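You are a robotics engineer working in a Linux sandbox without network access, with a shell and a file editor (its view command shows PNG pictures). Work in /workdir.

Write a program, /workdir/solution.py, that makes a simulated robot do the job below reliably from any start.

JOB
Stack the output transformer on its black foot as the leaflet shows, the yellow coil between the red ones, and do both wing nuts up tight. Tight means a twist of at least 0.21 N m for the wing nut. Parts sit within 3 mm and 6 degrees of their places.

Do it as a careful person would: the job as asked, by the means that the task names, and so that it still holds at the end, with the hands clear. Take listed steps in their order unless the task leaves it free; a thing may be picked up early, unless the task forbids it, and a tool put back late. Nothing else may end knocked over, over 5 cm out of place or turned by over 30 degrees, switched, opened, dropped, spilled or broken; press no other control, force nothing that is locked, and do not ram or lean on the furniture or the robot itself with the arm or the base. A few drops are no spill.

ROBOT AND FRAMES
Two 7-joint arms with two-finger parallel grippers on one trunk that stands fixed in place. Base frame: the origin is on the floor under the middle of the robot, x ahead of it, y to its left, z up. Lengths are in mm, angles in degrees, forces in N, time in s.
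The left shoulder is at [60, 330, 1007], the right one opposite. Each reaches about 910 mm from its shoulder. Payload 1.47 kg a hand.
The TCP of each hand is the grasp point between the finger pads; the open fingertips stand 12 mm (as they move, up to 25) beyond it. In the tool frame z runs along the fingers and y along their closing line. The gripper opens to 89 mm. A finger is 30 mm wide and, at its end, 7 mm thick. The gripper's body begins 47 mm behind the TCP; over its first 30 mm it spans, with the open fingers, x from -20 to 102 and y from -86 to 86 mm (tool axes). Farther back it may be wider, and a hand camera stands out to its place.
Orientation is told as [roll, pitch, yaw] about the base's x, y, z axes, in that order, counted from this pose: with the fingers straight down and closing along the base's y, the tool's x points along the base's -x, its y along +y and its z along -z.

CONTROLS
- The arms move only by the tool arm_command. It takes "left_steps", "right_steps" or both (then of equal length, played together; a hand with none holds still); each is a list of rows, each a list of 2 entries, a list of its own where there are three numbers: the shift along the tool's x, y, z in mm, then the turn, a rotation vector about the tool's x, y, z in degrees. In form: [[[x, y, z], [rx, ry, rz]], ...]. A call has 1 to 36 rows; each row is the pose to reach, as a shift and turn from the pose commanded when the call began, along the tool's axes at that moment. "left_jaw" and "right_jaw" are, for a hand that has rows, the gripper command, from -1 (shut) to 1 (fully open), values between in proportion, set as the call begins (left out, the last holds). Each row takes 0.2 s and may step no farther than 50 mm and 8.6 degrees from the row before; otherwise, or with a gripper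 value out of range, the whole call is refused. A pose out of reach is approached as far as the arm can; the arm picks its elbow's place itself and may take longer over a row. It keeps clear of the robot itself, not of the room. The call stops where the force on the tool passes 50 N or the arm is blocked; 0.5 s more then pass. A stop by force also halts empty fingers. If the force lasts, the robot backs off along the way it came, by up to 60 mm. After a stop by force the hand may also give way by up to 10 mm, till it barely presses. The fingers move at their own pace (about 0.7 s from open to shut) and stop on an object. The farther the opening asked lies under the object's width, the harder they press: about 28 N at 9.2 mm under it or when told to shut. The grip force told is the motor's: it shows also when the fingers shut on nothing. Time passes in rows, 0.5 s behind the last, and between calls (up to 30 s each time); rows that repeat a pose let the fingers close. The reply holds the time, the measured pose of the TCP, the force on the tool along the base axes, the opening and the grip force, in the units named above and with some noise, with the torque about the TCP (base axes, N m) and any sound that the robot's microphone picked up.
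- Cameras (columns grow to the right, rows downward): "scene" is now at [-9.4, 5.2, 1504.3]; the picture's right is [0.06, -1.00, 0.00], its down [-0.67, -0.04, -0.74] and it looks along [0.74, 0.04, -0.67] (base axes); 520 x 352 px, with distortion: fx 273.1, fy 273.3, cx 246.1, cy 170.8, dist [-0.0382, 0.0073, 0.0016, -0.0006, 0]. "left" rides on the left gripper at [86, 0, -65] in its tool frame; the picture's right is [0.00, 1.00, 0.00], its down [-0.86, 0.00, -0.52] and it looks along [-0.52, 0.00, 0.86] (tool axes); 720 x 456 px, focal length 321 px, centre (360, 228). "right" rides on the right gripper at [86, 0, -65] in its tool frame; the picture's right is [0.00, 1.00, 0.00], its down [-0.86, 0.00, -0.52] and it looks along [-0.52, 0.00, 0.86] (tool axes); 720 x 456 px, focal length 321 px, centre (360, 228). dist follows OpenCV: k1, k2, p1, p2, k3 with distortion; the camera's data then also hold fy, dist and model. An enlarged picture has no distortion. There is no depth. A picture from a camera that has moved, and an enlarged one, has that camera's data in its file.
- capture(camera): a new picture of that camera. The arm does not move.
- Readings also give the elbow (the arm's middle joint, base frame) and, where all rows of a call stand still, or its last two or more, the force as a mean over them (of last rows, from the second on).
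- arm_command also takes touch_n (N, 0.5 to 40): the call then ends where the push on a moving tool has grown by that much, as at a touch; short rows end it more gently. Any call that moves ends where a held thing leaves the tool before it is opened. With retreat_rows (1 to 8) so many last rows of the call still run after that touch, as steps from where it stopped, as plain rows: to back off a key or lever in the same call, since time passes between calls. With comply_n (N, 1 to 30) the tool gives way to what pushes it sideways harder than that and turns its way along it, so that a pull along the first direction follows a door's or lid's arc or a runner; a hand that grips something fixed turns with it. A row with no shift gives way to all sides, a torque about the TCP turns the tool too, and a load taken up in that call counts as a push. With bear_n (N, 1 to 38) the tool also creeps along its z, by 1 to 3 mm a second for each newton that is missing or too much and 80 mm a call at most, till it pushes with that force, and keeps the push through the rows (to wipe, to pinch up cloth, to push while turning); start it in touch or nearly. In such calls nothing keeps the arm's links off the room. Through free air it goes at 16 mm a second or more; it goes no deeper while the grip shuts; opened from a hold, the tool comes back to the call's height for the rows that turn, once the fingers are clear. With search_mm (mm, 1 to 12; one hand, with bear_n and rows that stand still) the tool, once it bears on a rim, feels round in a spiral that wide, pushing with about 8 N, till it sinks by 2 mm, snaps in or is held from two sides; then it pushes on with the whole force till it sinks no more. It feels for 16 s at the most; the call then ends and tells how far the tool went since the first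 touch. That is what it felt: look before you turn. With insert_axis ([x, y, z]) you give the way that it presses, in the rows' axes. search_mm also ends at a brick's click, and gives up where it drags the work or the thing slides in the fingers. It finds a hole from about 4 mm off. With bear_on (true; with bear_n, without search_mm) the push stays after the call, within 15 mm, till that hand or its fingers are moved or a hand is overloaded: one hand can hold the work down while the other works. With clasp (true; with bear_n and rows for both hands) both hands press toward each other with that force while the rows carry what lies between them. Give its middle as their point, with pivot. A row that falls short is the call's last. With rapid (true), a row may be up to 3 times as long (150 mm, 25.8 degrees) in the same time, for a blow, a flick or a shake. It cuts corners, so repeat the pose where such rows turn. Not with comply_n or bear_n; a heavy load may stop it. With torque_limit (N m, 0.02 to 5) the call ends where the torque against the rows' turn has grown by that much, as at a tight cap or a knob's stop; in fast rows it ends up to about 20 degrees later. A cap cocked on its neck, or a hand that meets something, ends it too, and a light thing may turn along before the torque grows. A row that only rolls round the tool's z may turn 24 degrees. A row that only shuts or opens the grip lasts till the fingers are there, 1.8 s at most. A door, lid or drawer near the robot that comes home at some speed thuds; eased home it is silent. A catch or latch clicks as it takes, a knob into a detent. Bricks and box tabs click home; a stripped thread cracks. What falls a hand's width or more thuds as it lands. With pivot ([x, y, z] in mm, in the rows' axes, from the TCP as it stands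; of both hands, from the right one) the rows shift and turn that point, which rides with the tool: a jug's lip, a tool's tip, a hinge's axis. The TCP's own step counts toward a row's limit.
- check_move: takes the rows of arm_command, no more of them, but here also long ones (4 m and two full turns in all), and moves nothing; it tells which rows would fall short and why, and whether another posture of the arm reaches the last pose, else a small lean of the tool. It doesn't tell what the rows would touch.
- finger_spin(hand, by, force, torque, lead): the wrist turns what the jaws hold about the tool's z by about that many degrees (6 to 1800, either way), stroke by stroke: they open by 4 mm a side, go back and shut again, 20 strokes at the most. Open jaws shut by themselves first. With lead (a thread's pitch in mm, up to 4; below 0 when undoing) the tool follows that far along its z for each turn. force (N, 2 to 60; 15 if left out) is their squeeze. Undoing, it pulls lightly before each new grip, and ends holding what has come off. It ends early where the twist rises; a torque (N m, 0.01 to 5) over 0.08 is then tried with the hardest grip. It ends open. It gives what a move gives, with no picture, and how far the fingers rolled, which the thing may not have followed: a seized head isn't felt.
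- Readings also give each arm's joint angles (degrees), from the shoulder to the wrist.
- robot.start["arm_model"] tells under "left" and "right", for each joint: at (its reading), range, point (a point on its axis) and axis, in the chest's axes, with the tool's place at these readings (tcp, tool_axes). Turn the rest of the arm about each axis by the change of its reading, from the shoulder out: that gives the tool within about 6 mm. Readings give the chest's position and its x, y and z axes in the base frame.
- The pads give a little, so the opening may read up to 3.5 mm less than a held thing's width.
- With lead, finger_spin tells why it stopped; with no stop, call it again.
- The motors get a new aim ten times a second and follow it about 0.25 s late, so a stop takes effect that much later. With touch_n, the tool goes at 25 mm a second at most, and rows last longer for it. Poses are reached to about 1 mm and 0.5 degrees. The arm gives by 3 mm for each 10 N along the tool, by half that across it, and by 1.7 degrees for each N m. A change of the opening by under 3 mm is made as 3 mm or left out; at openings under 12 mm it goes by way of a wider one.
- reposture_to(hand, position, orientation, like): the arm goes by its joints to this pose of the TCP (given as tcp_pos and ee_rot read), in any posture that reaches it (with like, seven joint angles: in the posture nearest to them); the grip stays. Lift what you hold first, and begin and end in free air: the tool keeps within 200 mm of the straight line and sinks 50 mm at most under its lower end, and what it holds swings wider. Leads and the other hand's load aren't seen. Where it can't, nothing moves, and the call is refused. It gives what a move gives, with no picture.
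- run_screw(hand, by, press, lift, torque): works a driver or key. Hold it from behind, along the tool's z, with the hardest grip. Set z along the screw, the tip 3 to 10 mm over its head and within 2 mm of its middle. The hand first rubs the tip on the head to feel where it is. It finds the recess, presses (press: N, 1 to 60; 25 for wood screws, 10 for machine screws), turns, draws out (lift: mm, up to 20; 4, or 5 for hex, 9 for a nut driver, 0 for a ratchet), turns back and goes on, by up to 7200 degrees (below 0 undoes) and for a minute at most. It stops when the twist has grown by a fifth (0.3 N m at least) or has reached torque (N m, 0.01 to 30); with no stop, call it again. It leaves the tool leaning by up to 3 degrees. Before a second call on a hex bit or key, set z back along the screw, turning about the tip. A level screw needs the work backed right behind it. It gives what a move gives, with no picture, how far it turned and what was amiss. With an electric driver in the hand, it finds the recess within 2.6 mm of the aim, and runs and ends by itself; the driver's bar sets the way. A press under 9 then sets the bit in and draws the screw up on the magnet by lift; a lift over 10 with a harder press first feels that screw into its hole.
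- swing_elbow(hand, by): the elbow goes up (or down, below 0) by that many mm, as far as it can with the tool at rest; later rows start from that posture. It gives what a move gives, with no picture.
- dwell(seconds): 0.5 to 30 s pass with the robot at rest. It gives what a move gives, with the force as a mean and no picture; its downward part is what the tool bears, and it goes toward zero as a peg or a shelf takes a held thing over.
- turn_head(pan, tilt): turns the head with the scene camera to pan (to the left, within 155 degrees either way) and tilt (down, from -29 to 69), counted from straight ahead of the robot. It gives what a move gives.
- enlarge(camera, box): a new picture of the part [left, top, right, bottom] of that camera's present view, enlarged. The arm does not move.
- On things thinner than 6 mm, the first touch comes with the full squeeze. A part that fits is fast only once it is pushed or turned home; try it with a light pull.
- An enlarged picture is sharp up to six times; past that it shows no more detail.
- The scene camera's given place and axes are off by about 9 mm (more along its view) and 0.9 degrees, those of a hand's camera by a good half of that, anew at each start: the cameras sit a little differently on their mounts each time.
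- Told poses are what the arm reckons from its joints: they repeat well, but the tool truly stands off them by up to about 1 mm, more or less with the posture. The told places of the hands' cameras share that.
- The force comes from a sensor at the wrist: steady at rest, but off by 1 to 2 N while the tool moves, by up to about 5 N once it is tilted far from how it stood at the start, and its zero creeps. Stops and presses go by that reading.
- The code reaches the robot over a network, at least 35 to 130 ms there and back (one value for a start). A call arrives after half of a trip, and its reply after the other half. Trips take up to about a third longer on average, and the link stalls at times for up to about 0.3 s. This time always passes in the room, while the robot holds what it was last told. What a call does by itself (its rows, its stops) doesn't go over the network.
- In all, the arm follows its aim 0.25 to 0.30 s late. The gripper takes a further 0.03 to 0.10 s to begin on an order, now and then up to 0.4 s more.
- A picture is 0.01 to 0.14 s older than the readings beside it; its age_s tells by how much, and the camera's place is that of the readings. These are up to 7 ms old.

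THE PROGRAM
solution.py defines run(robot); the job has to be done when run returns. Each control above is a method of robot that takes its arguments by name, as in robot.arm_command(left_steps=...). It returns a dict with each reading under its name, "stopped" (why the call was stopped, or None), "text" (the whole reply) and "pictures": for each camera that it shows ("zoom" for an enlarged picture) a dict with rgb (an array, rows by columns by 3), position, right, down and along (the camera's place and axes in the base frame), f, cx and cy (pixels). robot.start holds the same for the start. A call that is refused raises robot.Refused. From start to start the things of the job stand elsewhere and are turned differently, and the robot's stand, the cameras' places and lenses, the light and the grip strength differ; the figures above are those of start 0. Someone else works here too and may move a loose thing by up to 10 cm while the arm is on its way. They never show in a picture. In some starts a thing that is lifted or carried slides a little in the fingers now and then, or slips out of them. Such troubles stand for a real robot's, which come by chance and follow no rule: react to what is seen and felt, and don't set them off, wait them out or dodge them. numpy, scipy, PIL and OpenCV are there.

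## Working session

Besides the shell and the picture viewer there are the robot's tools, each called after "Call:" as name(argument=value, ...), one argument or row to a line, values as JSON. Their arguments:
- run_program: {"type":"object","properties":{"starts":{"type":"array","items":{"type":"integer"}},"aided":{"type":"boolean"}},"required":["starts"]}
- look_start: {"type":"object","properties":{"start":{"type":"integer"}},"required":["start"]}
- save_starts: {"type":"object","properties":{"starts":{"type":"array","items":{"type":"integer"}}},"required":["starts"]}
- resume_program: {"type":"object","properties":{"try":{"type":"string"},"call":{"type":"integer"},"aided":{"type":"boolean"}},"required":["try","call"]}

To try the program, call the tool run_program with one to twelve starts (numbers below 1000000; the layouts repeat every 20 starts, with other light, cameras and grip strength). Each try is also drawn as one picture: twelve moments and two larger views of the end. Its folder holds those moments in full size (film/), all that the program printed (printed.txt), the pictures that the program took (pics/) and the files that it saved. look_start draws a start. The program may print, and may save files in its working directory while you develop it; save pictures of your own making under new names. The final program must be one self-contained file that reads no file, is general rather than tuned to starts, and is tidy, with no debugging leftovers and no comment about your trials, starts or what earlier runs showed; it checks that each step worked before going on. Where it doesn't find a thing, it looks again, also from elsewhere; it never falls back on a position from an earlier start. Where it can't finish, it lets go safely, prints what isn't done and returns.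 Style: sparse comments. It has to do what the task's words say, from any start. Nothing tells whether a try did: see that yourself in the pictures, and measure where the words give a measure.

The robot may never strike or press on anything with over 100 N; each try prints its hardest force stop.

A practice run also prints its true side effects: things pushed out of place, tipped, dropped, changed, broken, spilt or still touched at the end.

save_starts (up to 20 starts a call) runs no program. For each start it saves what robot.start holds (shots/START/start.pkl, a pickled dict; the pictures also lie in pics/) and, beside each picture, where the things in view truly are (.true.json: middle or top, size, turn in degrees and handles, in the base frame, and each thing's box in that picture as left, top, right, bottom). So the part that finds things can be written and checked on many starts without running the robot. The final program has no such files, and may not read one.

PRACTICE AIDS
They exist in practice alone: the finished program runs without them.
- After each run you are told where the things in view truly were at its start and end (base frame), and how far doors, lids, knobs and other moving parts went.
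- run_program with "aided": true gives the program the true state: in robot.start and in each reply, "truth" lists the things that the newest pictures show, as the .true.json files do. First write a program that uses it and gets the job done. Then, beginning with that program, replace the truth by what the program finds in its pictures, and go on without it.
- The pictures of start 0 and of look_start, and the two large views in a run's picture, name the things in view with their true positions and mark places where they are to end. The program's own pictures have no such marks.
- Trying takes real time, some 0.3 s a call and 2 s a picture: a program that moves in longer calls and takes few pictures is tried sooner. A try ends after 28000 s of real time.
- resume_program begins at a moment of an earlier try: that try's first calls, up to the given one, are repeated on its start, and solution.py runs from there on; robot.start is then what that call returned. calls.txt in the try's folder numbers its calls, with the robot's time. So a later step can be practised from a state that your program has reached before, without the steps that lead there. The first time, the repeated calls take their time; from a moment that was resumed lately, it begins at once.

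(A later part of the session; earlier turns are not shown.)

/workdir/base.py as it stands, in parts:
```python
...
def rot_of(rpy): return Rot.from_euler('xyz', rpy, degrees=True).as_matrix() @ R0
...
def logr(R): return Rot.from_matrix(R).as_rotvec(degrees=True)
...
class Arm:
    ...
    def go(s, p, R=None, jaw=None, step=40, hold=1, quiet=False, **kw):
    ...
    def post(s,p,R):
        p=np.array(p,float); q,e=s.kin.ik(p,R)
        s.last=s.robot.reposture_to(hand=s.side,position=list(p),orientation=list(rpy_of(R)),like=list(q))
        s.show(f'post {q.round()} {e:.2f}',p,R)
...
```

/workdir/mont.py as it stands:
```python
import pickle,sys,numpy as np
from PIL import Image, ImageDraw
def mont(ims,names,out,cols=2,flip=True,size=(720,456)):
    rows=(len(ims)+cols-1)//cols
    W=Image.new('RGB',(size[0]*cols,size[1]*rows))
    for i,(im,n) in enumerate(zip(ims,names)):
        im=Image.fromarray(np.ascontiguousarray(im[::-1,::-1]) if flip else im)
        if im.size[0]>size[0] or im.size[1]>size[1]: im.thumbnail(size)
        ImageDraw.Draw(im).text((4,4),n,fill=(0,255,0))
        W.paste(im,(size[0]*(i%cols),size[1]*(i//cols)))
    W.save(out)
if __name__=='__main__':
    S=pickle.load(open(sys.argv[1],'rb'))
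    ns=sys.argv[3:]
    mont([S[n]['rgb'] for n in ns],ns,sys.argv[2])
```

Call:
run_program(
  starts=[0],
)

```text
start 0: the program ran to its end; ended at 241 s after 284 calls; force stops 0; side effects: none; picture: runs/005_start0/film.png
truly, at the start (base frame, mm): three-legged iron core middle [756.0, 170.0, 782.0], turned -90.0 degrees; red coil middle [706.0, 305.0, 763.0], turned -90.0 degrees; yellow coil middle [788.0, 305.0, 763.0], turned -90.0 degrees; red coil middle [624.0, 305.0, 763.0], turned -90.0 degrees; iron bar middle [656.0, 170.0, 771.0], turned -90.0 degrees; steel clamp channel middle [711.0, -260.0, 768.0], turned -90.0 degrees; terminal strip middle [781.0, -260.0, 770.0], turned -90.0 degrees; white collar middle [641.0, -230.0, 764.0], turned -90.0 degrees; white collar middle [641.0, -290.0, 764.0], turned -90.0 degrees; wing nut middle [691.0, -410.0, 766.0], turned -20.0 degrees; wing nut middle [771.0, -410.0, 766.0], turned 10.0 degrees; teal t-shirt middle [684.0, 491.0, 789.0], its own corners (two of the hem, then the upper outer ends) [[692.0, 398.0, 748.0], [665.0, 502.0, 747.0], [813.0, 411.0, 757.0], [624.0, 422.0, 746.0]], the middle of its top edge [716.0, 602.0, 750.0], 12% lying open; transformer foot middle [696.0, -50.0, 808.0], turned -90.0 degrees; transformer board middle [686.0, -50.0, 758.0], turned -90.0 degrees
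truly, at the end (base frame, mm): three-legged iron core middle [756.0, 170.0, 782.0], turned -90.0 degrees; red coil middle [706.0, 305.0, 763.0], turned -90.0 degrees; yellow coil middle [788.0, 305.0, 763.0], turned -90.0 degrees; red coil middle [624.0, 305.0, 763.0], turned -90.0 degrees; iron bar middle [656.0, 170.0, 771.0], turned -90.0 degrees; steel clamp channel middle [711.0, -260.0, 768.0], turned -90.0 degrees; terminal strip middle [781.0, -260.0, 770.0], turned -90.0 degrees; white collar middle [641.0, -230.0, 764.0], turned -90.0 degrees; white collar middle [641.0, -290.0, 764.0], turned -90.0 degrees; transformer foot middle [696.0, -50.0, 808.0], turned -90.0 degrees; transformer board middle [686.0, -50.0, 758.0], turned -90.0 degrees; leaflet middle [1068.0, -18.0, 878.0], turned -73.0 degrees; folded teal t-shirt middle [707.0, -633.0, 774.0], turned -89.0 degrees; folded teal t-shirt middle [713.0, -628.0, 754.0], turned -91.0 degrees
05.2 850. ] [ 0.   0.  19.8] err [-0.5  0.2  0. ] [ 0.   0.  -0.2] F [-0.1 -0.2  0.6] T [ 0.03 -0.02  0.  ] w 88.7 0.0 q [  10   40  -10   80    8   61 -162] 
l go -> [700.5 304.4 849.7] [ 0.1  0.1 90.2] err [ 0.5 -0.6 -0.3] [-0.1  0.1  0.2] F [-0.2  0.1  0.3] T [-0.01 -0.03  0.  ] w 88.7 0.0 q [ 18  42 -23  79  17  62 -97] 
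l go -> [699.7 305.5 869.8] [  0.1  -0.2 180. ] err [-0.3  0.5 -0.2] [-0.1  0.2  0. ] F [-0.1  0.   0.3] T [ 0.   -0.02  0.  ] w 88.7 0.0 q [ 28  45 -38  77  28  68 -13] 
l go -> [700.  285.1 870.4] [  0.    0.1 130. ] err [0.  0.1 0.4] [-0.08 -0.06 -0.  ] F [0.  0.1 0.4] T [-0.02  0.01  0.  ] w 88.7 0.0 q [ 24  43 -30  77  22  66 -58] 
l go -> [680.2 304.5 849.8] [  0.1 -25.3  29.8] err [ 0.2 -0.5 -0.2] [ 0.23 -0.21 -0.16] F [-0.4 -0.3  0.6] T [ 0.02 -0.02  0.01] w 88.7 0.0 q [  26   27  -22  112  -13   23 -132] 
l go -> [600.3 200.7 920.5] [-0.1 13.3 90. ] err [0.3 0.7 0.5] [-0.3  -0.1   0.02] F [0.  0.1 0.1] T [-0.02  0.    0.  ] w 88.7 0.0 q [ 25  18 -19 104  22  59 -94] 
l go -> [620.  -49.9 898.4] [ 0.1 13.1 90.1] err [ 0.   0.1 -1.6] [0.2  0.19 0.05] F [ 0.1  0.  -0.1] T [-0.01  0.02  0.  ] w 88.7 0.0 q [ 39  40 -12  74  22  62 -70] 
l go -> [696.9 -49.5 885.2] [ 0.  14.9 90.2] err [0.9 0.5 0.2] [0.1 0.  0.2] F [0.  0.1 0.2] T [-0.03  0.    0.  ] w 88.7 0.1 q [ 30  64  -9  35  22  76 -68] 
left tool axis 0
[[ 0.7  0.8  0.7  0.7  0.7  0.7  0.7  0.7  0.7  0.7  0.7  0.7  0.6  0.6  0.6  0.6  0.6  0.6  0.7  0.7  0.7  0.6  0.7  0.6]
 [ 0.5 -0.7 -0.6 -0.6 -0.6 -1.5 -1.5 -1.5 -1.5 -1.5 -1.5 -0.5 -0.5 -0.5 -0.5 -0.5 -0.5  0.7  0.7  0.7  0.7  0.7  0.7  0.5]
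 [ 0.1  0.2  0.1  0.1  0.1  1.2  1.1  1.1  1.1  1.1  1.1  1.2  1.1  1.1  1.1  1.1  1.1 -0.1  0.   0.   0.   0.   0.  -0.1]]
left tool axis 1
[[ 0.5  0.5 -0.4 -0.5 -0.5 -0.5 -0.5 -1.4 -1.4 -0.5 -0.5 -0.5 -0.5 -0.5  0.5  0.5  0.5  0.5  0.5  1.4  1.4  1.3  0.3  0.4]
 [ 0.1  0.1 -0.1  0.2  0.2  0.1  0.1 -0.1  0.1  0.3  0.2  0.2  0.2  0.2  0.1  0.   0.   0.   0.   0.3  0.3  0.3  0.3  0.3]
 [ 0.3  0.2  1.   0.3  0.4  0.4  0.4  0.6  0.3  0.3  0.5  0.4  0.4  0.4  0.   0.5  0.4  0.4  0.4  0.4  0.1  0.2 -0.1  0.3]]
left tool axis 2
[[ 0.4  0.4  0.4  0.3  0.4  0.4  0.4  0.4  0.4  0.4  0.4  0.4  0.5  0.4  0.4  0.4  0.5  0.7  0.7  0.7  0.7  0.7  0.7  0.6]
 [ 0.3  0.3  0.3  0.3 -0.7 -0.6 -0.7 -0.7 -0.6 -0.6 -0.7 -0.7 -0.8 -0.7 -0.8  0.4  0.4  0.3  0.3  0.3  0.3  0.3  0.3  0.1]
 [ 0.2  0.2  0.2  0.2 -0.6 -0.6 -0.6 -0.6 -0.6 -0.6 -0.6 -0.6  0.6  0.3  0.4  0.   0.2  1.3  1.2  1.3  1.3  1.3  1.3 -0.1]]
```

```bash
cd /workdir; cut -c1-75,150-260 runs/005_start0/printed.txt | grep -v '^[lr] go' | head -5; grep -E 'skip|big' runs/005_start0/printed.txt; grep -A3 'tool axis' runs/005_start0/printed.txt; grep -o 'err.*\] F' runs/005_start0/printed.txt | head -45
```

```text
l post [-24. -36.  -0. 135.  -0.  81. -24.] 0.00 -> [475.7 256.1 999.9] [-1  0.  -0.2] T [0.   0.04 0.01] w 88.7 0.1 q [  56  -13  -44  121   -7   69 -141] stopped (left hand): the arm w
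r post [-24. -36.   0. 135.  -0.  81. -24.] 0.00 -> [ 329.6 -451.  1049.8] T [-0.02  0.06 -0.01] w 88.7 0.1 q [-23 -36  -1 135   0  81 -24] 
skip foot 5
right tool axis 0
[[-0.8 -0.8 -0.8 -0.8 -0.7 -0.8 -0.8 -0.8 -0.8 -0.8 -0.8 -0.7 -0.7 -0.6 -0.
skip foot 5
right tool axis 0
[[-0.8 -0.8 -0.8 -0.8 -0.7 -0.8 -0.8 -0.8 -0.8 -0.8 -0.8 -0.7 -0.7 -0.6 -0.7 -0.6 -0.6 -0.5 -0.6 -0.6 -0.6 -0.6 -0.6 -0.5]
 [-0.6 -0.5  0.   0.1  0.1  1.   0.8  0.8  0.8  0.8  0.8  0.7  0.5  0.2  0.3  0.   0.  -1.1 -1.1 -1.1 -1.1 -1.1 -0.4 -0.4]
 [-0.6 -0.5 -0.8 -0.7 -0.7 -0.9 -0.9 -0.9 -0.9 -0.9 -0.9 -1.  -0.9 -0.7 -0.7 -0.8 -0.7 -0.7 -0.8 -0.8 -0.8 -0.8 -1.1 -1.1]]
right tool axis 1
[[-0.5 -0.5 -0.5 -0.5 -0.5  0.6  0.6  0.6  0.6  0.6  0.6  0.6 -0.5 -0.5 -0.4 -0.5 -1.4 -1.4 -1.4 -1.4 -1.4 -1.4 -1.4 -1.4]
 [-0.4 -0.4 -0.4 -0.4 -0.4 -0.8 -0.8 -0.8 -0.8 -0.8 -0.8 -0.8  0.  -0.3 -0.3 -0.3 -0.7 -0.8 -0.8 -0.8 -0.8 -0.8 -0.8 -0.8]
 [-1.  -1.  -1.  -1.  -1.  -1.2 -1.  -1.  -1.  -1.  -1.  -1.  -0.8 -0.9 -0.9 -0.9 -1.  -1.1 -1.1 -1.1 -1.1 -1.1 -1.1 -1.1]]
right tool axis 2
[[-1.4 -1.4 -1.4 -1.4 -1.4 -1.3 -1.3 -1.3 -1.3 -1.3 -1.3 -1.3 -1.1 -1.  -1.  -1.  -1.2 -1.2 -1.2 -1.2 -1.2 -1.2 -1.2 -1.2]
 [-0.8 -0.8 -0.8 -0.8 -0.8 -0.9 -0.8 -0.8 -0.8 -0.8 -0.8 -0.8  0.3  0.   0.   0.  -0.8 -0.7 -0.8 -0.8 -0.8 -0.7 -0.7 -0.8]
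 [-1.1 -1.1 -1.1 -1.1 -1.1 -2.2 -2.1 -2.1 -2.1 -2.1 -2.1 -2.1 -1.1 -1.2 -1.2 -1.2 -0.2 -0.2 -0.2 -0.2 -0.2 -0.2 -0.2 -0.2]]
--
left tool axis 0
[[ 0.7  0.8  0.7  0.7  0.7  0.7  0.7  0.7  0.7  0.7  0.7  0.7  0.6  0.6  0.6  0.6  0.6  0.6  0.7  0.7  0.7  0.6  0.7  0.6]
 [ 0.5 -0.7 -0.6 -0.6 -0.6 -1.5 -1.5 -1.5 -1.5 -1.5 -1.5 -0.5 -0.5 -0.5 -0.5 -0.5 -0.5  0.7  0.7  0.7  0.7  0.7  0.7  0.5]
 [ 0.1  0.2  0.1  0.1  0.1  1.2  1.1  1.1  1.1  1.1  1.1  1.2  1.1  1.1  1.1  1.1  1.1 -0.1  0.   0.   0.   0.   0.  -0.1]]
left tool axis 1
[[ 0.5  0.5 -0.4 -0.5 -0.5 -0.5 -0.5 -1.4 -1.4 -0.5 -0.5 -0.5 -0.5 -0.5  0.5  0.5  0.5  0.5  0.5  1.4  1.4  1.3  0.3  0.4]
 [ 0.1  0.1 -0.1  0.2  0.2  0.1  0.1 -0.1  0.1  0.3  0.2  0.2  0.2  0.2  0.1  0.   0.   0.   0.   0.3  0.3  0.3  0.3  0.3]
 [ 0.3  0.2  1.   0.3  0.4  0.4  0.4  0.6  0.3  0.3  0.5  0.4  0.4  0.4  0.   0.5  0.4  0.4  0.4  0.4  0.1  0.2 -0.1  0.3]]
left tool axis 2
[[ 0.4  0.4  0.4  0.3  0.4  0.4  0.4  0.4  0.4  0.4  0.4  0.4  0.5  0.4  0.4  0.4  0.5  0.7  0.7  0.7  0.7  0.7  0.7  0.6]
 [ 0.3  0.3  0.3  0.3 -0.7 -0.6 -0.7 -0.7 -0.6 -0.6 -0.7 -0.7 -0.8 -0.7 -0.8  0.4  0.4  0.3  0.3  0.3  0.3  0.3  0.3  0.1]
 [ 0.2  0.2  0.2  0.2 -0.6 -0.6 -0.6 -0.6 -0.6 -0.6 -0.6 -0.6  0.6  0.3  0.4  0.   0.2  1.3  1.2  1.3  1.3  1.3  1.3 -0.1]]
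err [ 145.7 -193.9  -50.1] [  -2.48   -2.5  -156.74] F
err [-0.4 -1.  -0.2] [ 0.1 -0.1 -0.2] F
err [-0.8  1.7 -0.9] [-0.   0.3  0.3] F
err [ 0.8 -0.5  0.2] [-0.  -0.1  0. ] F
err [-0.4  0.  -0.2] [-0.  -0.1 -0.1] F
err [0.1 0.  0.4] [-0.1  0.1 -0.1] F
err [ 0.   0.2 -0.1] [ 0.16 -0.23  0.1 ] F
err [-0.1  0.2  0.4] [-0.29  0.05 -0.1 ] F
err [ 0.5 -0.4 -0.7] [-0.   0.2  0.1] F
err [-0.2  0.3 -0.2] [0.2 0.1 0.3] F
err [0.2 0.  0.3] [ 0.   0.1 -0.4] F
err [ 0.1 -0.1 -0.5] [-0.1 -0.3  0. ] F
err [-0.3  0.2  0. ] [ 0.17 -0.27 -0.1 ] F
err [-0.2 -0.8  0.2] [-0.09  0.4  -0.03] F
err [1.2 0.4 0.3] [-0.2 -0.3  0.4] F
err [-0.7  0.4  0.1] [ 0.3  0.1 -0.3] F
err [ 0.5 -0.2  0.3] [-0.1  0.1  0.1] F
err [-0.5  0.   0.1] [-0.1 -0.1 -0.1] F
err [ 0.3  0.1 -0.6] [0.14 0.04 0.1 ] F
err [-0.6 -0.1  0.2] [-0.    0.17  0.2 ] F
err [0.6 0.5 0.3] [-0.2 -0.2 -0.2] F
err [0.3 0.4 0.7] [ 0.1 -0.1 -0.2] F
err [-0.8 -0.5 -0.6] [-0.1  0.   0.1] F
err [ 1.2 -0.6 -0.5] [0.1 0.2 0.1] F
err [0.1 0.4 0.3] [-0.  -0.1 -0.2] F
err [0.3 0.3 0.5] [ 0.13 -0.06  0.  ] F
err [ 0.2  0.6 -0.2] [0.1 0.1 0.2] F
err [-0.3  0.1 -0.2] [-0.  -0.1 -0.3] F
err [ 0.1 -0.9  0.2] [-0.2 -0.   0.3] F
err [0.3 0.1 0.6] [ 0.09 -0.1   0.14] F
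err [ 0.   0.2 -0.6] [ 0.08  0.05 -0.26] F
err [-0.5  0.2  0. ] [ 0.   0.  -0.2] F
err [ 0.5 -0.6 -0.3] [-0.1  0.1  0.2] F
err [-0.3  0.5 -0.2] [-0.1  0.2  0. ] F
err [0.  0.1 0.4] [-0.08 -0.06 -0.  ] F
err [ 0.2 -0.5 -0.2] [ 0.23 -0.21 -0.16] F
err [0.3 0.7 0.5] [-0.3  -0.1   0.02] F
err [ 0.   0.1 -1.6] [0.2  0.19 0.05] F
err [0.9 0.5 0.2] [0.1 0.  0.2] F
```

```bash
cd /workdir; head -2 runs/005_start0/printed.txt; head -4 runs/005_start0/calls.txt; python3 - <<'E'
from base import *
S=pickle.load(open('runs/005_start0/S.pkl','rb'))
print([k for k in S if '_' not in k])
E
python3 mont.py runs/005_start0/S.pkl pics/m1.png scene foot0 foot6 lfoot1 nut4_n1 core1
```

```text
l post [-24. -36.  -0. 135.  -0.  81. -24.] 0.00 -> [475.7 256.1 999.9] [-1.4  2.1 23.2] err [ 145.7 -193.9  -50.1] [  -2.48   -2.5  -156.74] F [ 0.3  0.  -0.2] T [0.   0.04 0.01] w 88.7 0.1 q [  56  -13  -44  121   -7   69 -141] stopped (left hand): the arm was blocked (forearm on something outside); the commanded pose is now the measured one
r post [-24. -36.   0. 135.  -0.  81. -24.] 0.00 -> [ 329.6 -451.  1049.8] [ -0.1   0.1 179.8] err [-0.4 -1.  -0.2] [ 0.1 -0.1 -0.2] F [0.4 0.1 0.3] T [-0.02  0.06 -0.01] w 88.7 0.1 q [-23 -36  -1 135   0  81 -24] 
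1 1.5 s reposture_to
2 4.5 s reposture_to
3 5.6 s turn_head
4 5.7 s capture
['scene', 'foot0', 'foot1', 'foot2', 'foot3', 'foot4', 'foot6', 'chan0', 'chan1', 'chan2', 'chan3', 'chan4', 'nut0', 'nut1', 'nut2', 'nut3', 'nut4', 'core0', 'core1', 'core2', 'core3', 'core4', 'core5', 'coil0', 'coil1', 'coil2', 'coil3', 'coil4', 'lfoot0', 'lfoot1']
```

View /workdir/pics/m1.png

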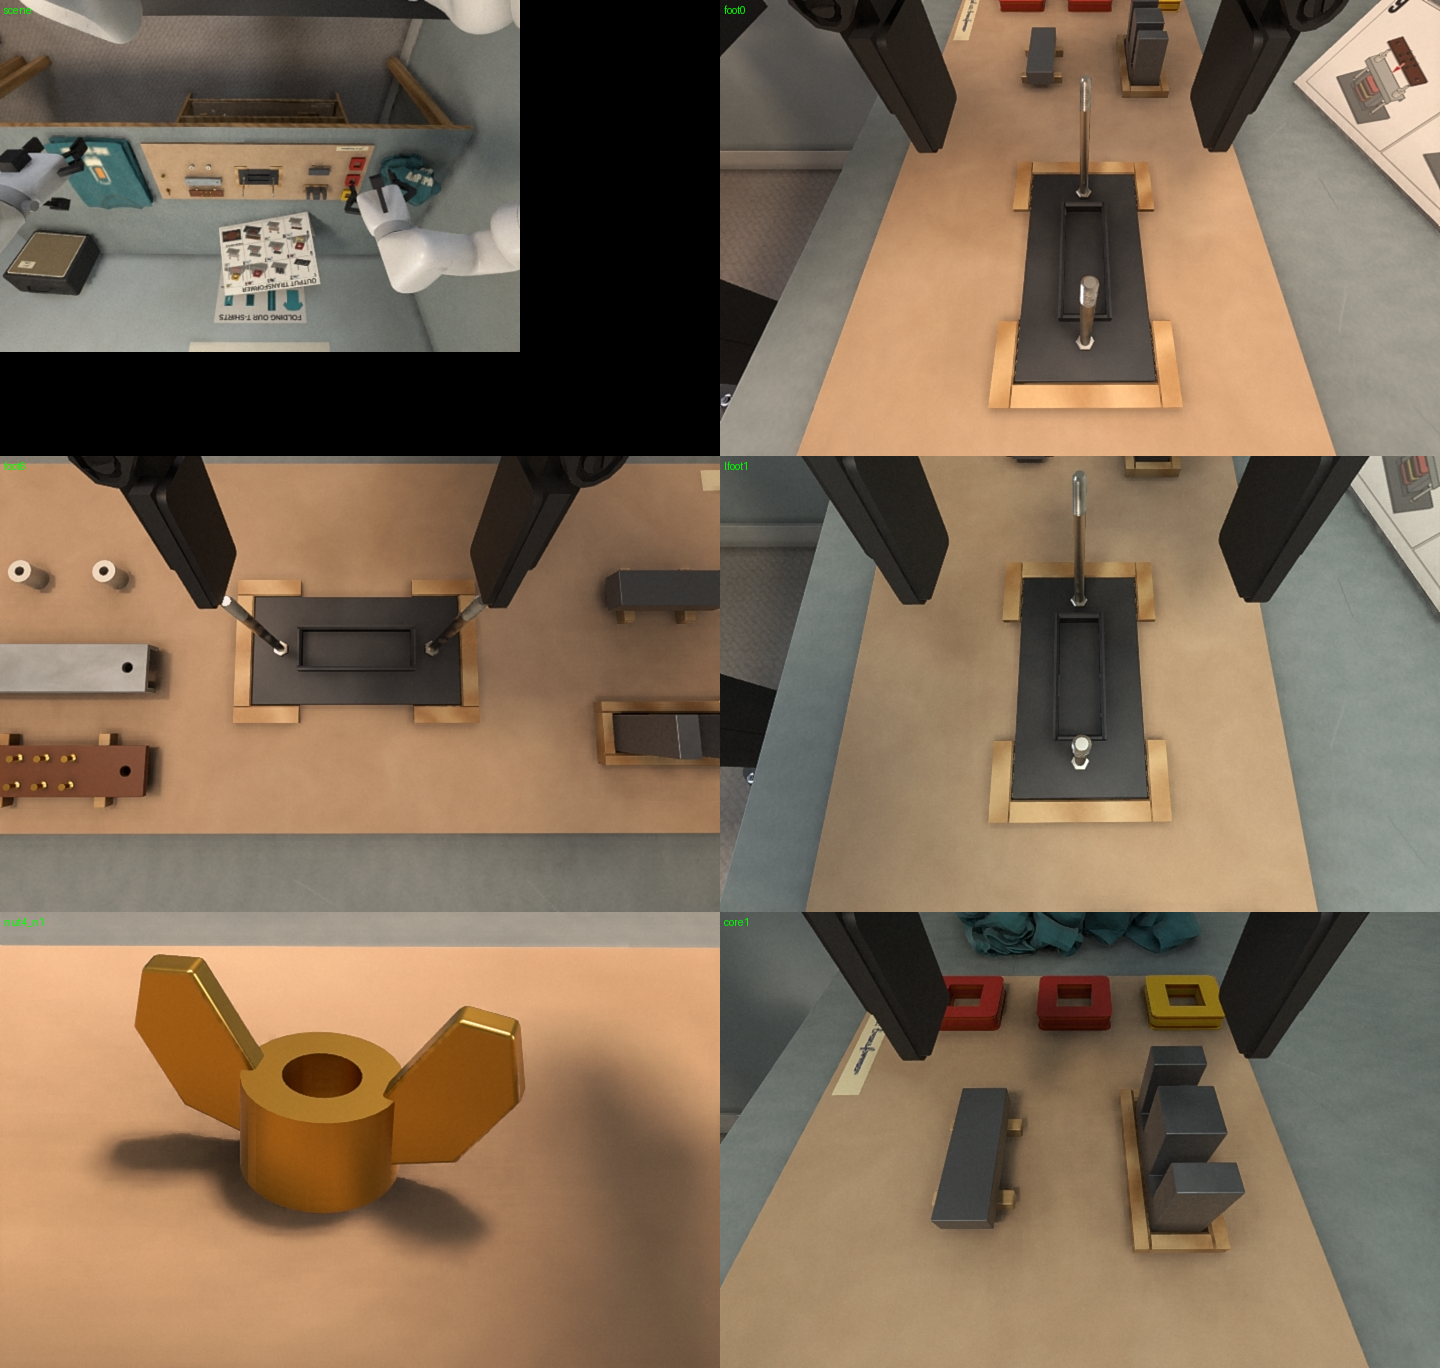

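View /workdir/runs/005_start0/film.png

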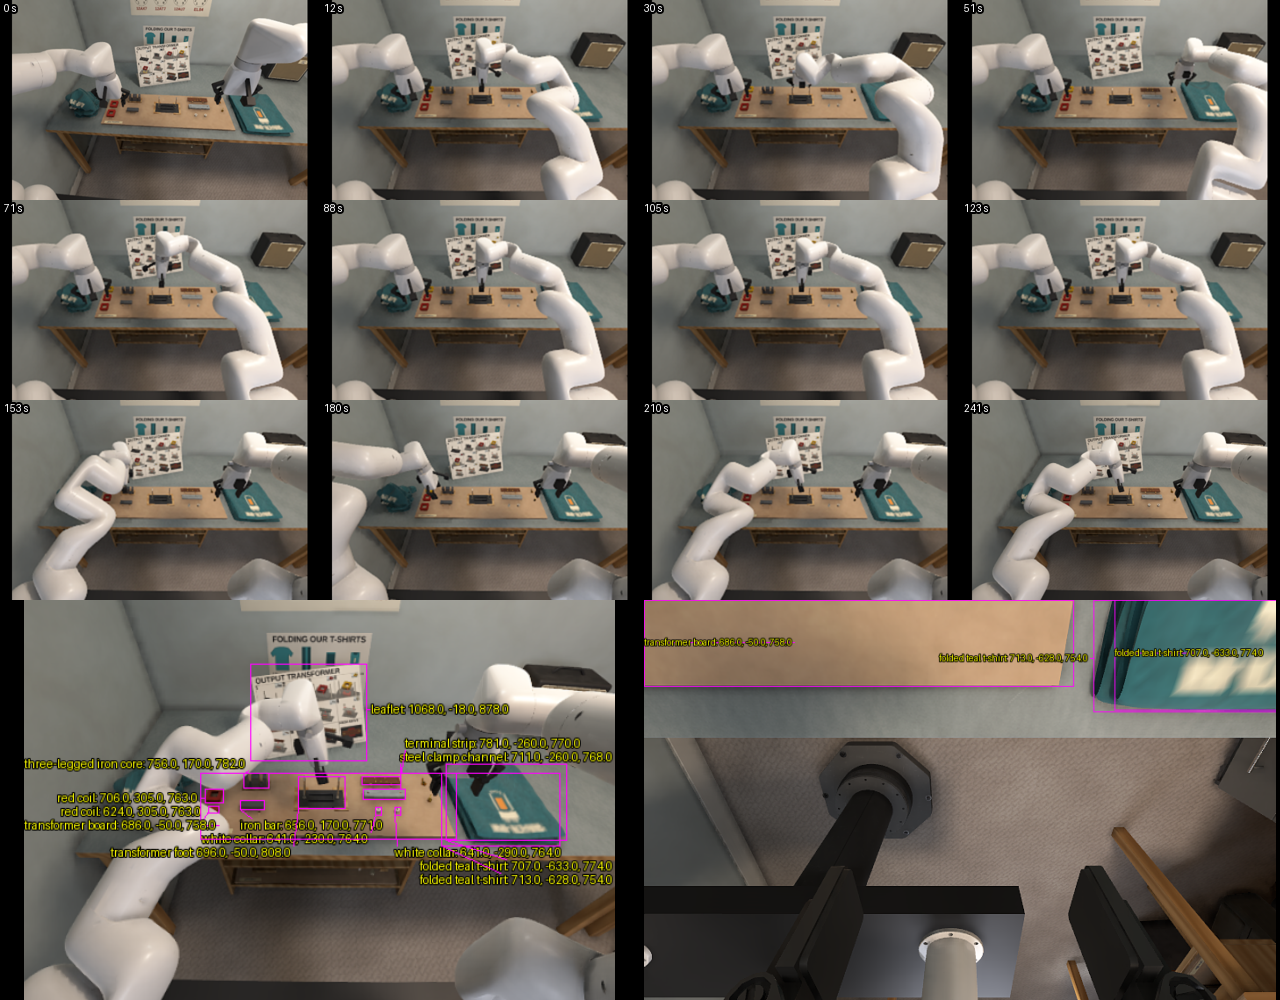

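```bash
cd /workdir; cat base.py > solution.py; cat >> solution.py <<'E'
def run(robot):
    L, R = Arm(robot,'left'), Arm(robot,'right')
    L.post([330,450,1050],rot_of([0,0,180])); print(L.last['text'][:200])
    L.post([330,450,1050],rot_of([0,0,180]))
    R.post([500,-200,1000],rot_of([0,0,270]))
    R.go([696,-50,920],rot_of([0,0,270])); R.go([696,-50,890])
    Z=[0,0,0]
    def test(name,seq,mk,**kw):
        out=[]
        for d in seq:
            R.last=robot.arm_command(right_steps=mk(d),**kw); out.append(np.r_[R.p-[696,-50,890],logr(R.R@rot_of([0,0,270]).T)])
        print(name); 
        for row in np.array(out).T: print(' '.join('%5.1f'%v for v in row))
    seq=[.2]*8+[-.2]*8
    up=lambda d,r:[[[0,0,-6],Z],[[0,0,-6],Z],[[d[0],d[1],-6],r],[[d[0],d[1],-3],r],[[d[0],d[1],0],r],[[d[0],d[1],0],r]]
    test('from above, tool x',seq,lambda d:up([d,0],Z))
    test('from above, tool y',seq,lambda d:up([0,d],Z))
    test('yaw',seq,lambda d:[[Z,[0,0,d/2]]])
    test('tilt y',seq,lambda d:[[Z,[0,d/2,0]]])
    test('comply x',seq,lambda d:[[[d,0,0],Z]],comply_n=10)
    test('touch x',seq,lambda d:[[[d,0,0],Z]],touch_n=10)
    test('pivot y',seq,lambda d:[[[0,d,0],Z]],pivot=[0,0,20])
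    print(R.last['text'])
E
```

```text
(no output)
```

Call:
run_program(
  starts=[0],
)

```text
start 0: the program ran to its end; ended at 130 s after 117 calls; force stops 0; side effects: none; picture: runs/006_start0/film.png
truly, at the start (base frame, mm): three-legged iron core middle [756.0, 170.0, 782.0], turned -90.0 degrees; red coil middle [706.0, 305.0, 763.0], turned -90.0 degrees; yellow coil middle [788.0, 305.0, 763.0], turned -90.0 degrees; red coil middle [624.0, 305.0, 763.0], turned -90.0 degrees; iron bar middle [656.0, 170.0, 771.0], turned -90.0 degrees; steel clamp channel middle [711.0, -260.0, 768.0], turned -90.0 degrees; terminal strip middle [781.0, -260.0, 770.0], turned -90.0 degrees; white collar middle [641.0, -230.0, 764.0], turned -90.0 degrees; white collar middle [641.0, -290.0, 764.0], turned -90.0 degrees; wing nut middle [691.0, -410.0, 766.0], turned -20.0 degrees; wing nut middle [771.0, -410.0, 766.0], turned 10.0 degrees; teal t-shirt middle [684.0, 491.0, 789.0], its own corners (two of the hem, then the upper outer ends) [[692.0, 398.0, 748.0], [665.0, 502.0, 747.0], [813.0, 411.0, 757.0], [624.0, 422.0, 746.0]], the middle of its top edge [716.0, 602.0, 750.0], 12% lying open; transformer foot middle [696.0, -50.0, 808.0], turned -90.0 degrees; transformer board middle [686.0, -50.0, 758.0], turned -90.0 degrees
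truly, at the end (base frame, mm): three-legged iron core middle [756.0, 170.0, 782.0], turned -90.0 degrees; red coil middle [706.0, 305.0, 763.0], turned -90.0 degrees; yellow coil middle [788.0, 305.0, 763.0], turned -90.0 degrees; red coil middle [624.0, 305.0, 763.0], turned -90.0 degrees; iron bar middle [656.0, 170.0, 771.0], turned -90.0 degrees; steel clamp channel middle [711.0, -260.0, 768.0], turned -90.0 degrees; terminal strip middle [781.0, -260.0, 770.0], turned -90.0 degrees; white collar middle [641.0, -230.0, 764.0], turned -90.0 degrees; white collar middle [641.0, -290.0, 764.0], turned -90.0 degrees; transformer foot middle [696.0, -50.0, 808.0], turned -90.0 degrees; transformer board middle [686.0, -50.0, 758.0], turned -90.0 degrees; leaflet middle [1068.0, -18.0, 878.0], turned -73.0 degrees; teal t-shirt middle [684.0, 491.0, 789.0], its own corners (two of the hem, then the upper outer ends) [[692.0, 398.0, 748.0], [665.0, 502.0, 747.0], [813.0, 411.0, 757.0], [624.0, 422.0, 746.0]], the middle of its top edge [716.0, 602.0, 750.0], 12% lying open
 1.8   1.7   1.7   0.3   0.4   0.4   0.4
  0.0   0.0  -0.2  -0.1  -0.1  -0.1  -0.2  -0.2  -0.2  -0.2  -0.2  -0.2  -0.3  -0.2  -0.2  -0.2
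  0.1   0.1   0.1   0.1   0.1   0.1   0.1   0.1   0.1   0.1   0.1   0.1   0.1   0.1   0.1   0.1
 -0.0  -0.1  -0.1  -0.1  -0.1  -0.1  -0.1  -0.0  -0.1  -0.1  -0.1  -0.1  -0.0  -0.1  -0.1  -0.1
  0.0  -0.0  -0.0  -0.0  -0.0  -0.0  -0.0   0.0  -0.0  -0.0  -0.0  -0.0   0.0  -0.0  -0.0  -0.0
touch x
 -0.2  -0.2  -0.2  -0.2  -0.1  -0.1  -0.1  -0.1  -0.1  -0.1  -0.1  -0.1  -0.1  -0.1   0.0   0.0
  0.4   0.4   0.4   0.4   1.2   1.1   1.1   1.1   1.1   1.1   1.1   1.1   1.1   1.1   0.0   0.1
 -0.2  -0.2  -0.2  -0.2  -0.2  -0.3  -0.2  -0.3  -0.3  -0.3  -0.3  -0.3  -0.3  -0.3  -0.5  -0.5
  0.1   0.1   0.1   0.1   0.1   0.1   0.1   0.1   0.1   0.1   0.1   0.1   0.1   0.1   0.1   0.1
 -0.1  -0.0  -0.0  -0.0  -0.1  -0.0  -0.1  -0.1  -0.1  -0.1  -0.1  -0.1  -0.1  -0.1  -0.0  -0.1
 -0.0   0.0   0.0   0.0  -0.0   0.0  -0.0  -0.0  -0.0  -0.0  -0.0  -0.0  -0.0  -0.0   0.0  -0.0
pivot y
  0.0   0.0   0.0   0.8   0.8   0.8   0.8   0.8   0.8   0.8   0.8   0.8   0.8   0.8   0.2   0.0
  0.1   0.1   0.1  -0.1  -0.1   0.0  -0.1  -0.1  -0.1  -0.1  -0.1  -0.1   0.0  -0.1  -0.2   0.6
 -0.5  -0.5  -0.5  -0.3  -0.4  -0.3  -0.3  -0.3  -0.3  -0.3  -0.3  -0.3  -0.3  -0.3   0.7   0.0
  0.1   0.1   0.1   0.1   0.1   0.1   0.1   0.1   0.1   0.1   0.1   0.1   0.1   0.1   0.1   0.1
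 -0.0  -0.0  -0.0  -0.0  -0.1  -0.1  -0.1  -0.1  -0.1  -0.1  -0.1  -0.1  -0.1  -0.1  -0.1  -0.1
  0.0   0.0   0.0   0.0  -0.0  -0.0  -0.0  -0.0  -0.0  -0.0  -0.0  -0.0  -0.0  -0.0  -0.0  -0.0
time_s: 130.4
left_tcp_pos: [463.3, 257.5, 992.1]
left_ee_rot: [-0.2, 3.3, 33.8]
left_contact_force: [0.1, -0.2, 0.4]
left_ft_torque: [0.03, 0.02, 0.0]
left_gripper_width: 88.7
left_finger_force: 0.1
left_joint angles: [52.9, -14.2, -40.4, 123.6, -7.0, 69.5, -130.1]
left_elbow: [67.1, 376.9, 1300.9]
right_tcp_pos: [696.0, -49.4, 890.0]
right_ee_rot: [0.1, 0.1, -90.0]
right_contact_force: [0.2, 0.3, 0.2]
right_ft_torque: [-0.05, 0.02, -0.01]
right_gripper_width: 88.7
right_finger_force: 0.0
right_joint angles: [22.2, 54.0, 3.5, 48.9, -2.8, 77.1, -65.1]
right_elbow: [307.0, -226.0, 1137.1]
right joints allow a turn about the tool's z of: [250.0, -120.0]
the left forearm leant on something, up to 8 N
chest position: [0.1, -0.2, 1007.1]
chest axes: [[1.0, 0.0, 0.0], [0.0, 1.0, 0.0003], [0.0, -0.0003, 1.0]]
head pan, tilt: [3.2, 42.3]
hardest press of base, trunk or arm so far: 37 N
stops so far: 2
```

```bash
cd /workdir; head -40 runs/006_start0/printed.txt | cut -c1-330
```

```text
l post [-24. -36.  -0. 135.  -0.  81. -24.] 0.00 -> [470.6 247.  992.7] [-1.   2.4 25.9] err [ 140.6 -203.   -57.3] [  -2.92   -2.09 -154.04] F [ 0.1  0.3 -0.2] T [-0.05  0.01  0.  ] w 88.7 0.1 q [  56  -13  -42  123   -7   68 -137] stopped (left hand): the arm was blocked (forearm on something outside); the commanded pose is no
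time_s: 2.4
left_tcp_pos: [470.6, 247.0, 992.7]
left_ee_rot: [-1.0, 2.4, 25.9]
left_contact_force: [0.1, 0.3, -0.2]
left_ft_torque: [-0.05, 0.01, 0.0]
left_gripper_width: 88.7
left_finger_force: 0.1
l
l post [-24. -36.  -0. 135.  -0.  81. -24.] 0.00 -> [462.9 256.9 991.4] [-0.2  3.3 33.8] err [ 132.9 -193.1  -58.6] [  -4.13   -1.53 -146.14] F [ 0.2  0.  -0.1] T [0.   0.03 0.  ] w 88.7 0.1 q [  53  -14  -40  124   -7   69 -130] stopped (left hand): the arm was blocked (forearm on something outside); the commanded pose is now t
r post [ 16.  -3.   0. 115.  -0.  68. -74.] 0.01 -> [ 500.1 -200.3  999.3] [ -0.1  -0.1 -89.9] err [ 0.1 -0.3 -0.7] [-0.1  0.1  0.1] F [0.2 0.1 0.2] T [ 0.    0.01 -0.01] w 88.7 0.0 q [ 18  -3  -1 115   0  68 -74] 
r go -> [696.6 -50.1 921.1] [ -0.2  -0.1 -90. ] err [ 0.6 -0.1  1.1] [-0.1  0.2 -0. ] F [-0.2  0.1  0.3] T [ 0.   -0.04 -0.01] w 88.7 0.0 q [ 23  56   2  41  -2  84 -66] 
r go -> [695.4 -49.5 890.2] [  0.1   0.  -90. ] err [-0.6  0.5  0.2] [ 0.1 -0.3  0. ] F [0.  0.  0.7] T [ 0.   -0.01 -0.01] w 88.7 0.0 q [ 23  54   2  49  -2  77 -66] 
from above, tool x
 -0.2  -0.4  -0.1  -0.1  -0.1  -0.3   0.4  -0.1   0.0  -0.4  -0.7   0.1  -0.1  -0.4  -0.6  -0.2
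  0.3   0.5   0.6   0.7   1.1   1.3   1.4   1.5   1.4   1.4   1.2   1.5   0.5   0.5   0.5   0.2
 -0.2   0.0  -0.1  -0.2   0.0   0.0   0.6   0.3   0.1   0.2  -0.1   0.0   0.6   0.7   0.1   0.3
 -0.0  -0.0  -0.0  -0.0  -0.0  -0.0  -0.0  -0.0  -0.0  -0.0  -0.0  -0.0  -0.0  -0.0  -0.0  -0.0
 -0.1  -0.1  -0.1  -0.1  -0.1  -0.1  -0.1  -0.1  -0.1  -0.1  -0.1  -0.1  -0.1  -0.1  -0.1  -0.1
  0.0   0.0   0.0   0.0   0.0   0.0   0.0   0.0   0.0   0.0   0.0   0.0   0.0   0.0   0.0   0.0
from above, tool y
  0.3   0.5   0.8   0.9   1.0   1.2   1.7   1.4   1.2   1.1   1.0   0.8   0.8   0.3  -0.2  -0.1
  0.2   0.6   0.0   0.2   0.1   0.1   0.2   0.4   0.3   0.0   0.3   0.3   0.1   0.5   0.8   0.2
  0.1   0.1   0.5   0.1   0.2   0.1   0.4  -0.1   0.2   0.2   0.1   0.3   0.4   0.3   0.0   0.0
 -0.0  -0.0  -0.0  -0.0  -0.0  -0.0  -0.0  -0.0  -0.0  -0.0  -0.0  -0.0  -0.0  -0.0  -0.0  -0.0
 -0.1  -0.1  -0.1  -0.1  -0.1  -0.1  -0.1  -0.1  -0.1  -0.1  -0.1  -0.1  -0.1  -0.1  -0.1  -0.1
  0.0   0.0   0.0   0.0   0.0   0.0   0.0   0.0   0.0   0.0   0.0   0.0   0.0   0.0   0.0   0.0
yaw
 -0.2  -0.1  -0.1  -0.1  -0.1  -0.1  -0.1  -0.1  -0.1  -0.2  -0.2  -0.2  -0.2  -0.2  -0.2  -0.2
  0.2   0.2   0.0   0.0   0.1   0.1   0.0  -0.3   0.3   0.6   0.3   0.4   0.4   0.3   0.4   0.1
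  0.1   0.1   0.0   0.1   0.0   0.0   0.0   0.0   0.1  -0.1  -0.2  -0.1  -0.2  -0.2  -0.2  -0.2
 -0.0  -0.0  -0.0  -0.0  -0.0  -0.0  -0.0  -0.0   0.1  -0.0   0.1   0.1   0.1   0.1   0.1   0.1
 -0.1  -0.1  -0.1  -0.1  -0.1  -0.1  -0.1  -0.1  -0.1  -0.1  -0.1  -0.1  -0.1  -0.1  -0.1  -0.1
  0.0   0.0  -0.5  -0.5  -0.5  -0.5  -0.5  -1.0  -1.0  -1.0  -0.5  -0.5  -0.5  -0.5  -0.5  -0.0
tilt y
 -0.2  -0.2  -0.2  -0.2  -0.2  -0.2  -0.2  -0.2  -0.2  -0.2  -0.2  -0.2  -0.2  -0.2   0.0   0.0
  0.1   0.2  -0.2  -0.1  -0.1  -0.1  -0.1  -0.1  -0.1  -0.1  -0.1  -0.1  -0.1  -0.1   0.3   0.1
 -0.2  -0.2  -0.3  -0.2  -0.3  -0.2  -0.3  -0.3  -0.3  -0.3  -0.3  -0.2  -0.3  -0.2  -0.2   0.1
  0.1   0.1   0.6   0.6   0.6   0.6   0.6   0.6   0.6   0.6   0.6   0.6   0.6   0.6   0.1   0.1
 -0.1  -0.1  -0.0  -0.0  -0.0  -0.0  -0.0  -0.0  -0.0  -0.0  -0.0  -0.0  -0.0  -0.0  -0.1  -0.1
```

```bash
cd /workdir; cat base.py > solution.py; cat >> solution.py <<'E'
def run(robot):
    S={}
    for pan,tilt in [(60,15),(100,25),(145,25),(-60,20),(-100,25),(-145,25)]:
        robot.turn_head(pan=pan,tilt=tilt)
        S[f'p{pan}']=robot.capture(camera='scene')['pictures']['scene']
    pickle.dump(S,open('S.pkl','wb'))
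E
```

```text
(no output)
```

Call:
run_program(
  starts=[0],
)

```text
start 0: the program ran to its end; ended at 12 s after 12 calls; force stops 0; side effects: none; picture: runs/007_start0/film.png
truly, at the start (base frame, mm): three-legged iron core middle [756.0, 170.0, 782.0], turned -90.0 degrees; red coil middle [706.0, 305.0, 763.0], turned -90.0 degrees; yellow coil middle [788.0, 305.0, 763.0], turned -90.0 degrees; red coil middle [624.0, 305.0, 763.0], turned -90.0 degrees; iron bar middle [656.0, 170.0, 771.0], turned -90.0 degrees; steel clamp channel middle [711.0, -260.0, 768.0], turned -90.0 degrees; terminal strip middle [781.0, -260.0, 770.0], turned -90.0 degrees; white collar middle [641.0, -230.0, 764.0], turned -90.0 degrees; white collar middle [641.0, -290.0, 764.0], turned -90.0 degrees; wing nut middle [691.0, -410.0, 766.0], turned -20.0 degrees; wing nut middle [771.0, -410.0, 766.0], turned 10.0 degrees; teal t-shirt middle [684.0, 491.0, 789.0], its own corners (two of the hem, then the upper outer ends) [[692.0, 398.0, 748.0], [665.0, 502.0, 747.0], [813.0, 411.0, 757.0], [624.0, 422.0, 746.0]], the middle of its top edge [716.0, 602.0, 750.0], 12% lying open; transformer foot middle [696.0, -50.0, 808.0], turned -90.0 degrees; transformer board middle [686.0, -50.0, 758.0], turned -90.0 degrees
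truly, at the end (base frame, mm): three-legged iron core middle [756.0, 170.0, 782.0], turned -90.0 degrees; red coil middle [706.0, 305.0, 763.0], turned -90.0 degrees; yellow coil middle [788.0, 305.0, 763.0], turned -90.0 degrees; red coil middle [624.0, 305.0, 763.0], turned -90.0 degrees; iron bar middle [656.0, 170.0, 771.0], turned -90.0 degrees; steel clamp channel middle [711.0, -260.0, 768.0], turned -90.0 degrees; terminal strip middle [781.0, -260.0, 770.0], turned -90.0 degrees; white collar middle [641.0, -230.0, 764.0], turned -90.0 degrees; white collar middle [641.0, -290.0, 764.0], turned -90.0 degrees; wing nut middle [691.0, -410.0, 766.0], turned -20.0 degrees; wing nut middle [771.0, -410.0, 766.0], turned 10.0 degrees; teal t-shirt middle [684.0, 491.0, 789.0], its own corners (two of the hem, then the upper outer ends) [[692.0, 398.0, 748.0], [665.0, 502.0, 747.0], [813.0, 411.0, 757.0], [624.0, 422.0, 746.0]], the middle of its top edge [716.0, 602.0, 750.0], 12% lying open; transformer foot middle [696.0, -50.0, 808.0], turned -90.0 degrees; transformer board middle [686.0, -50.0, 758.0], turned -90.0 degrees
```

```bash
cd /workdir; python3 - <<'E'
from mont import *
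S=pickle.load(open('runs/007_start0/S.pkl','rb'))
mont([v['rgb'] for v in S.values()],list(S),'pics/m1.png',cols=3,flip=False,size=(520,352))
for v in S.values(): print(v['position'])
E
```

```text
[ -49.1   91.5 1552.4]
[-120.1  102.1 1534.1]
[-186.9   59.6 1534.1]
[ -49.4  -91.  1543.3]
[-120.  -102.1 1534.1]
[-186.9  -59.6 1534.1]
```

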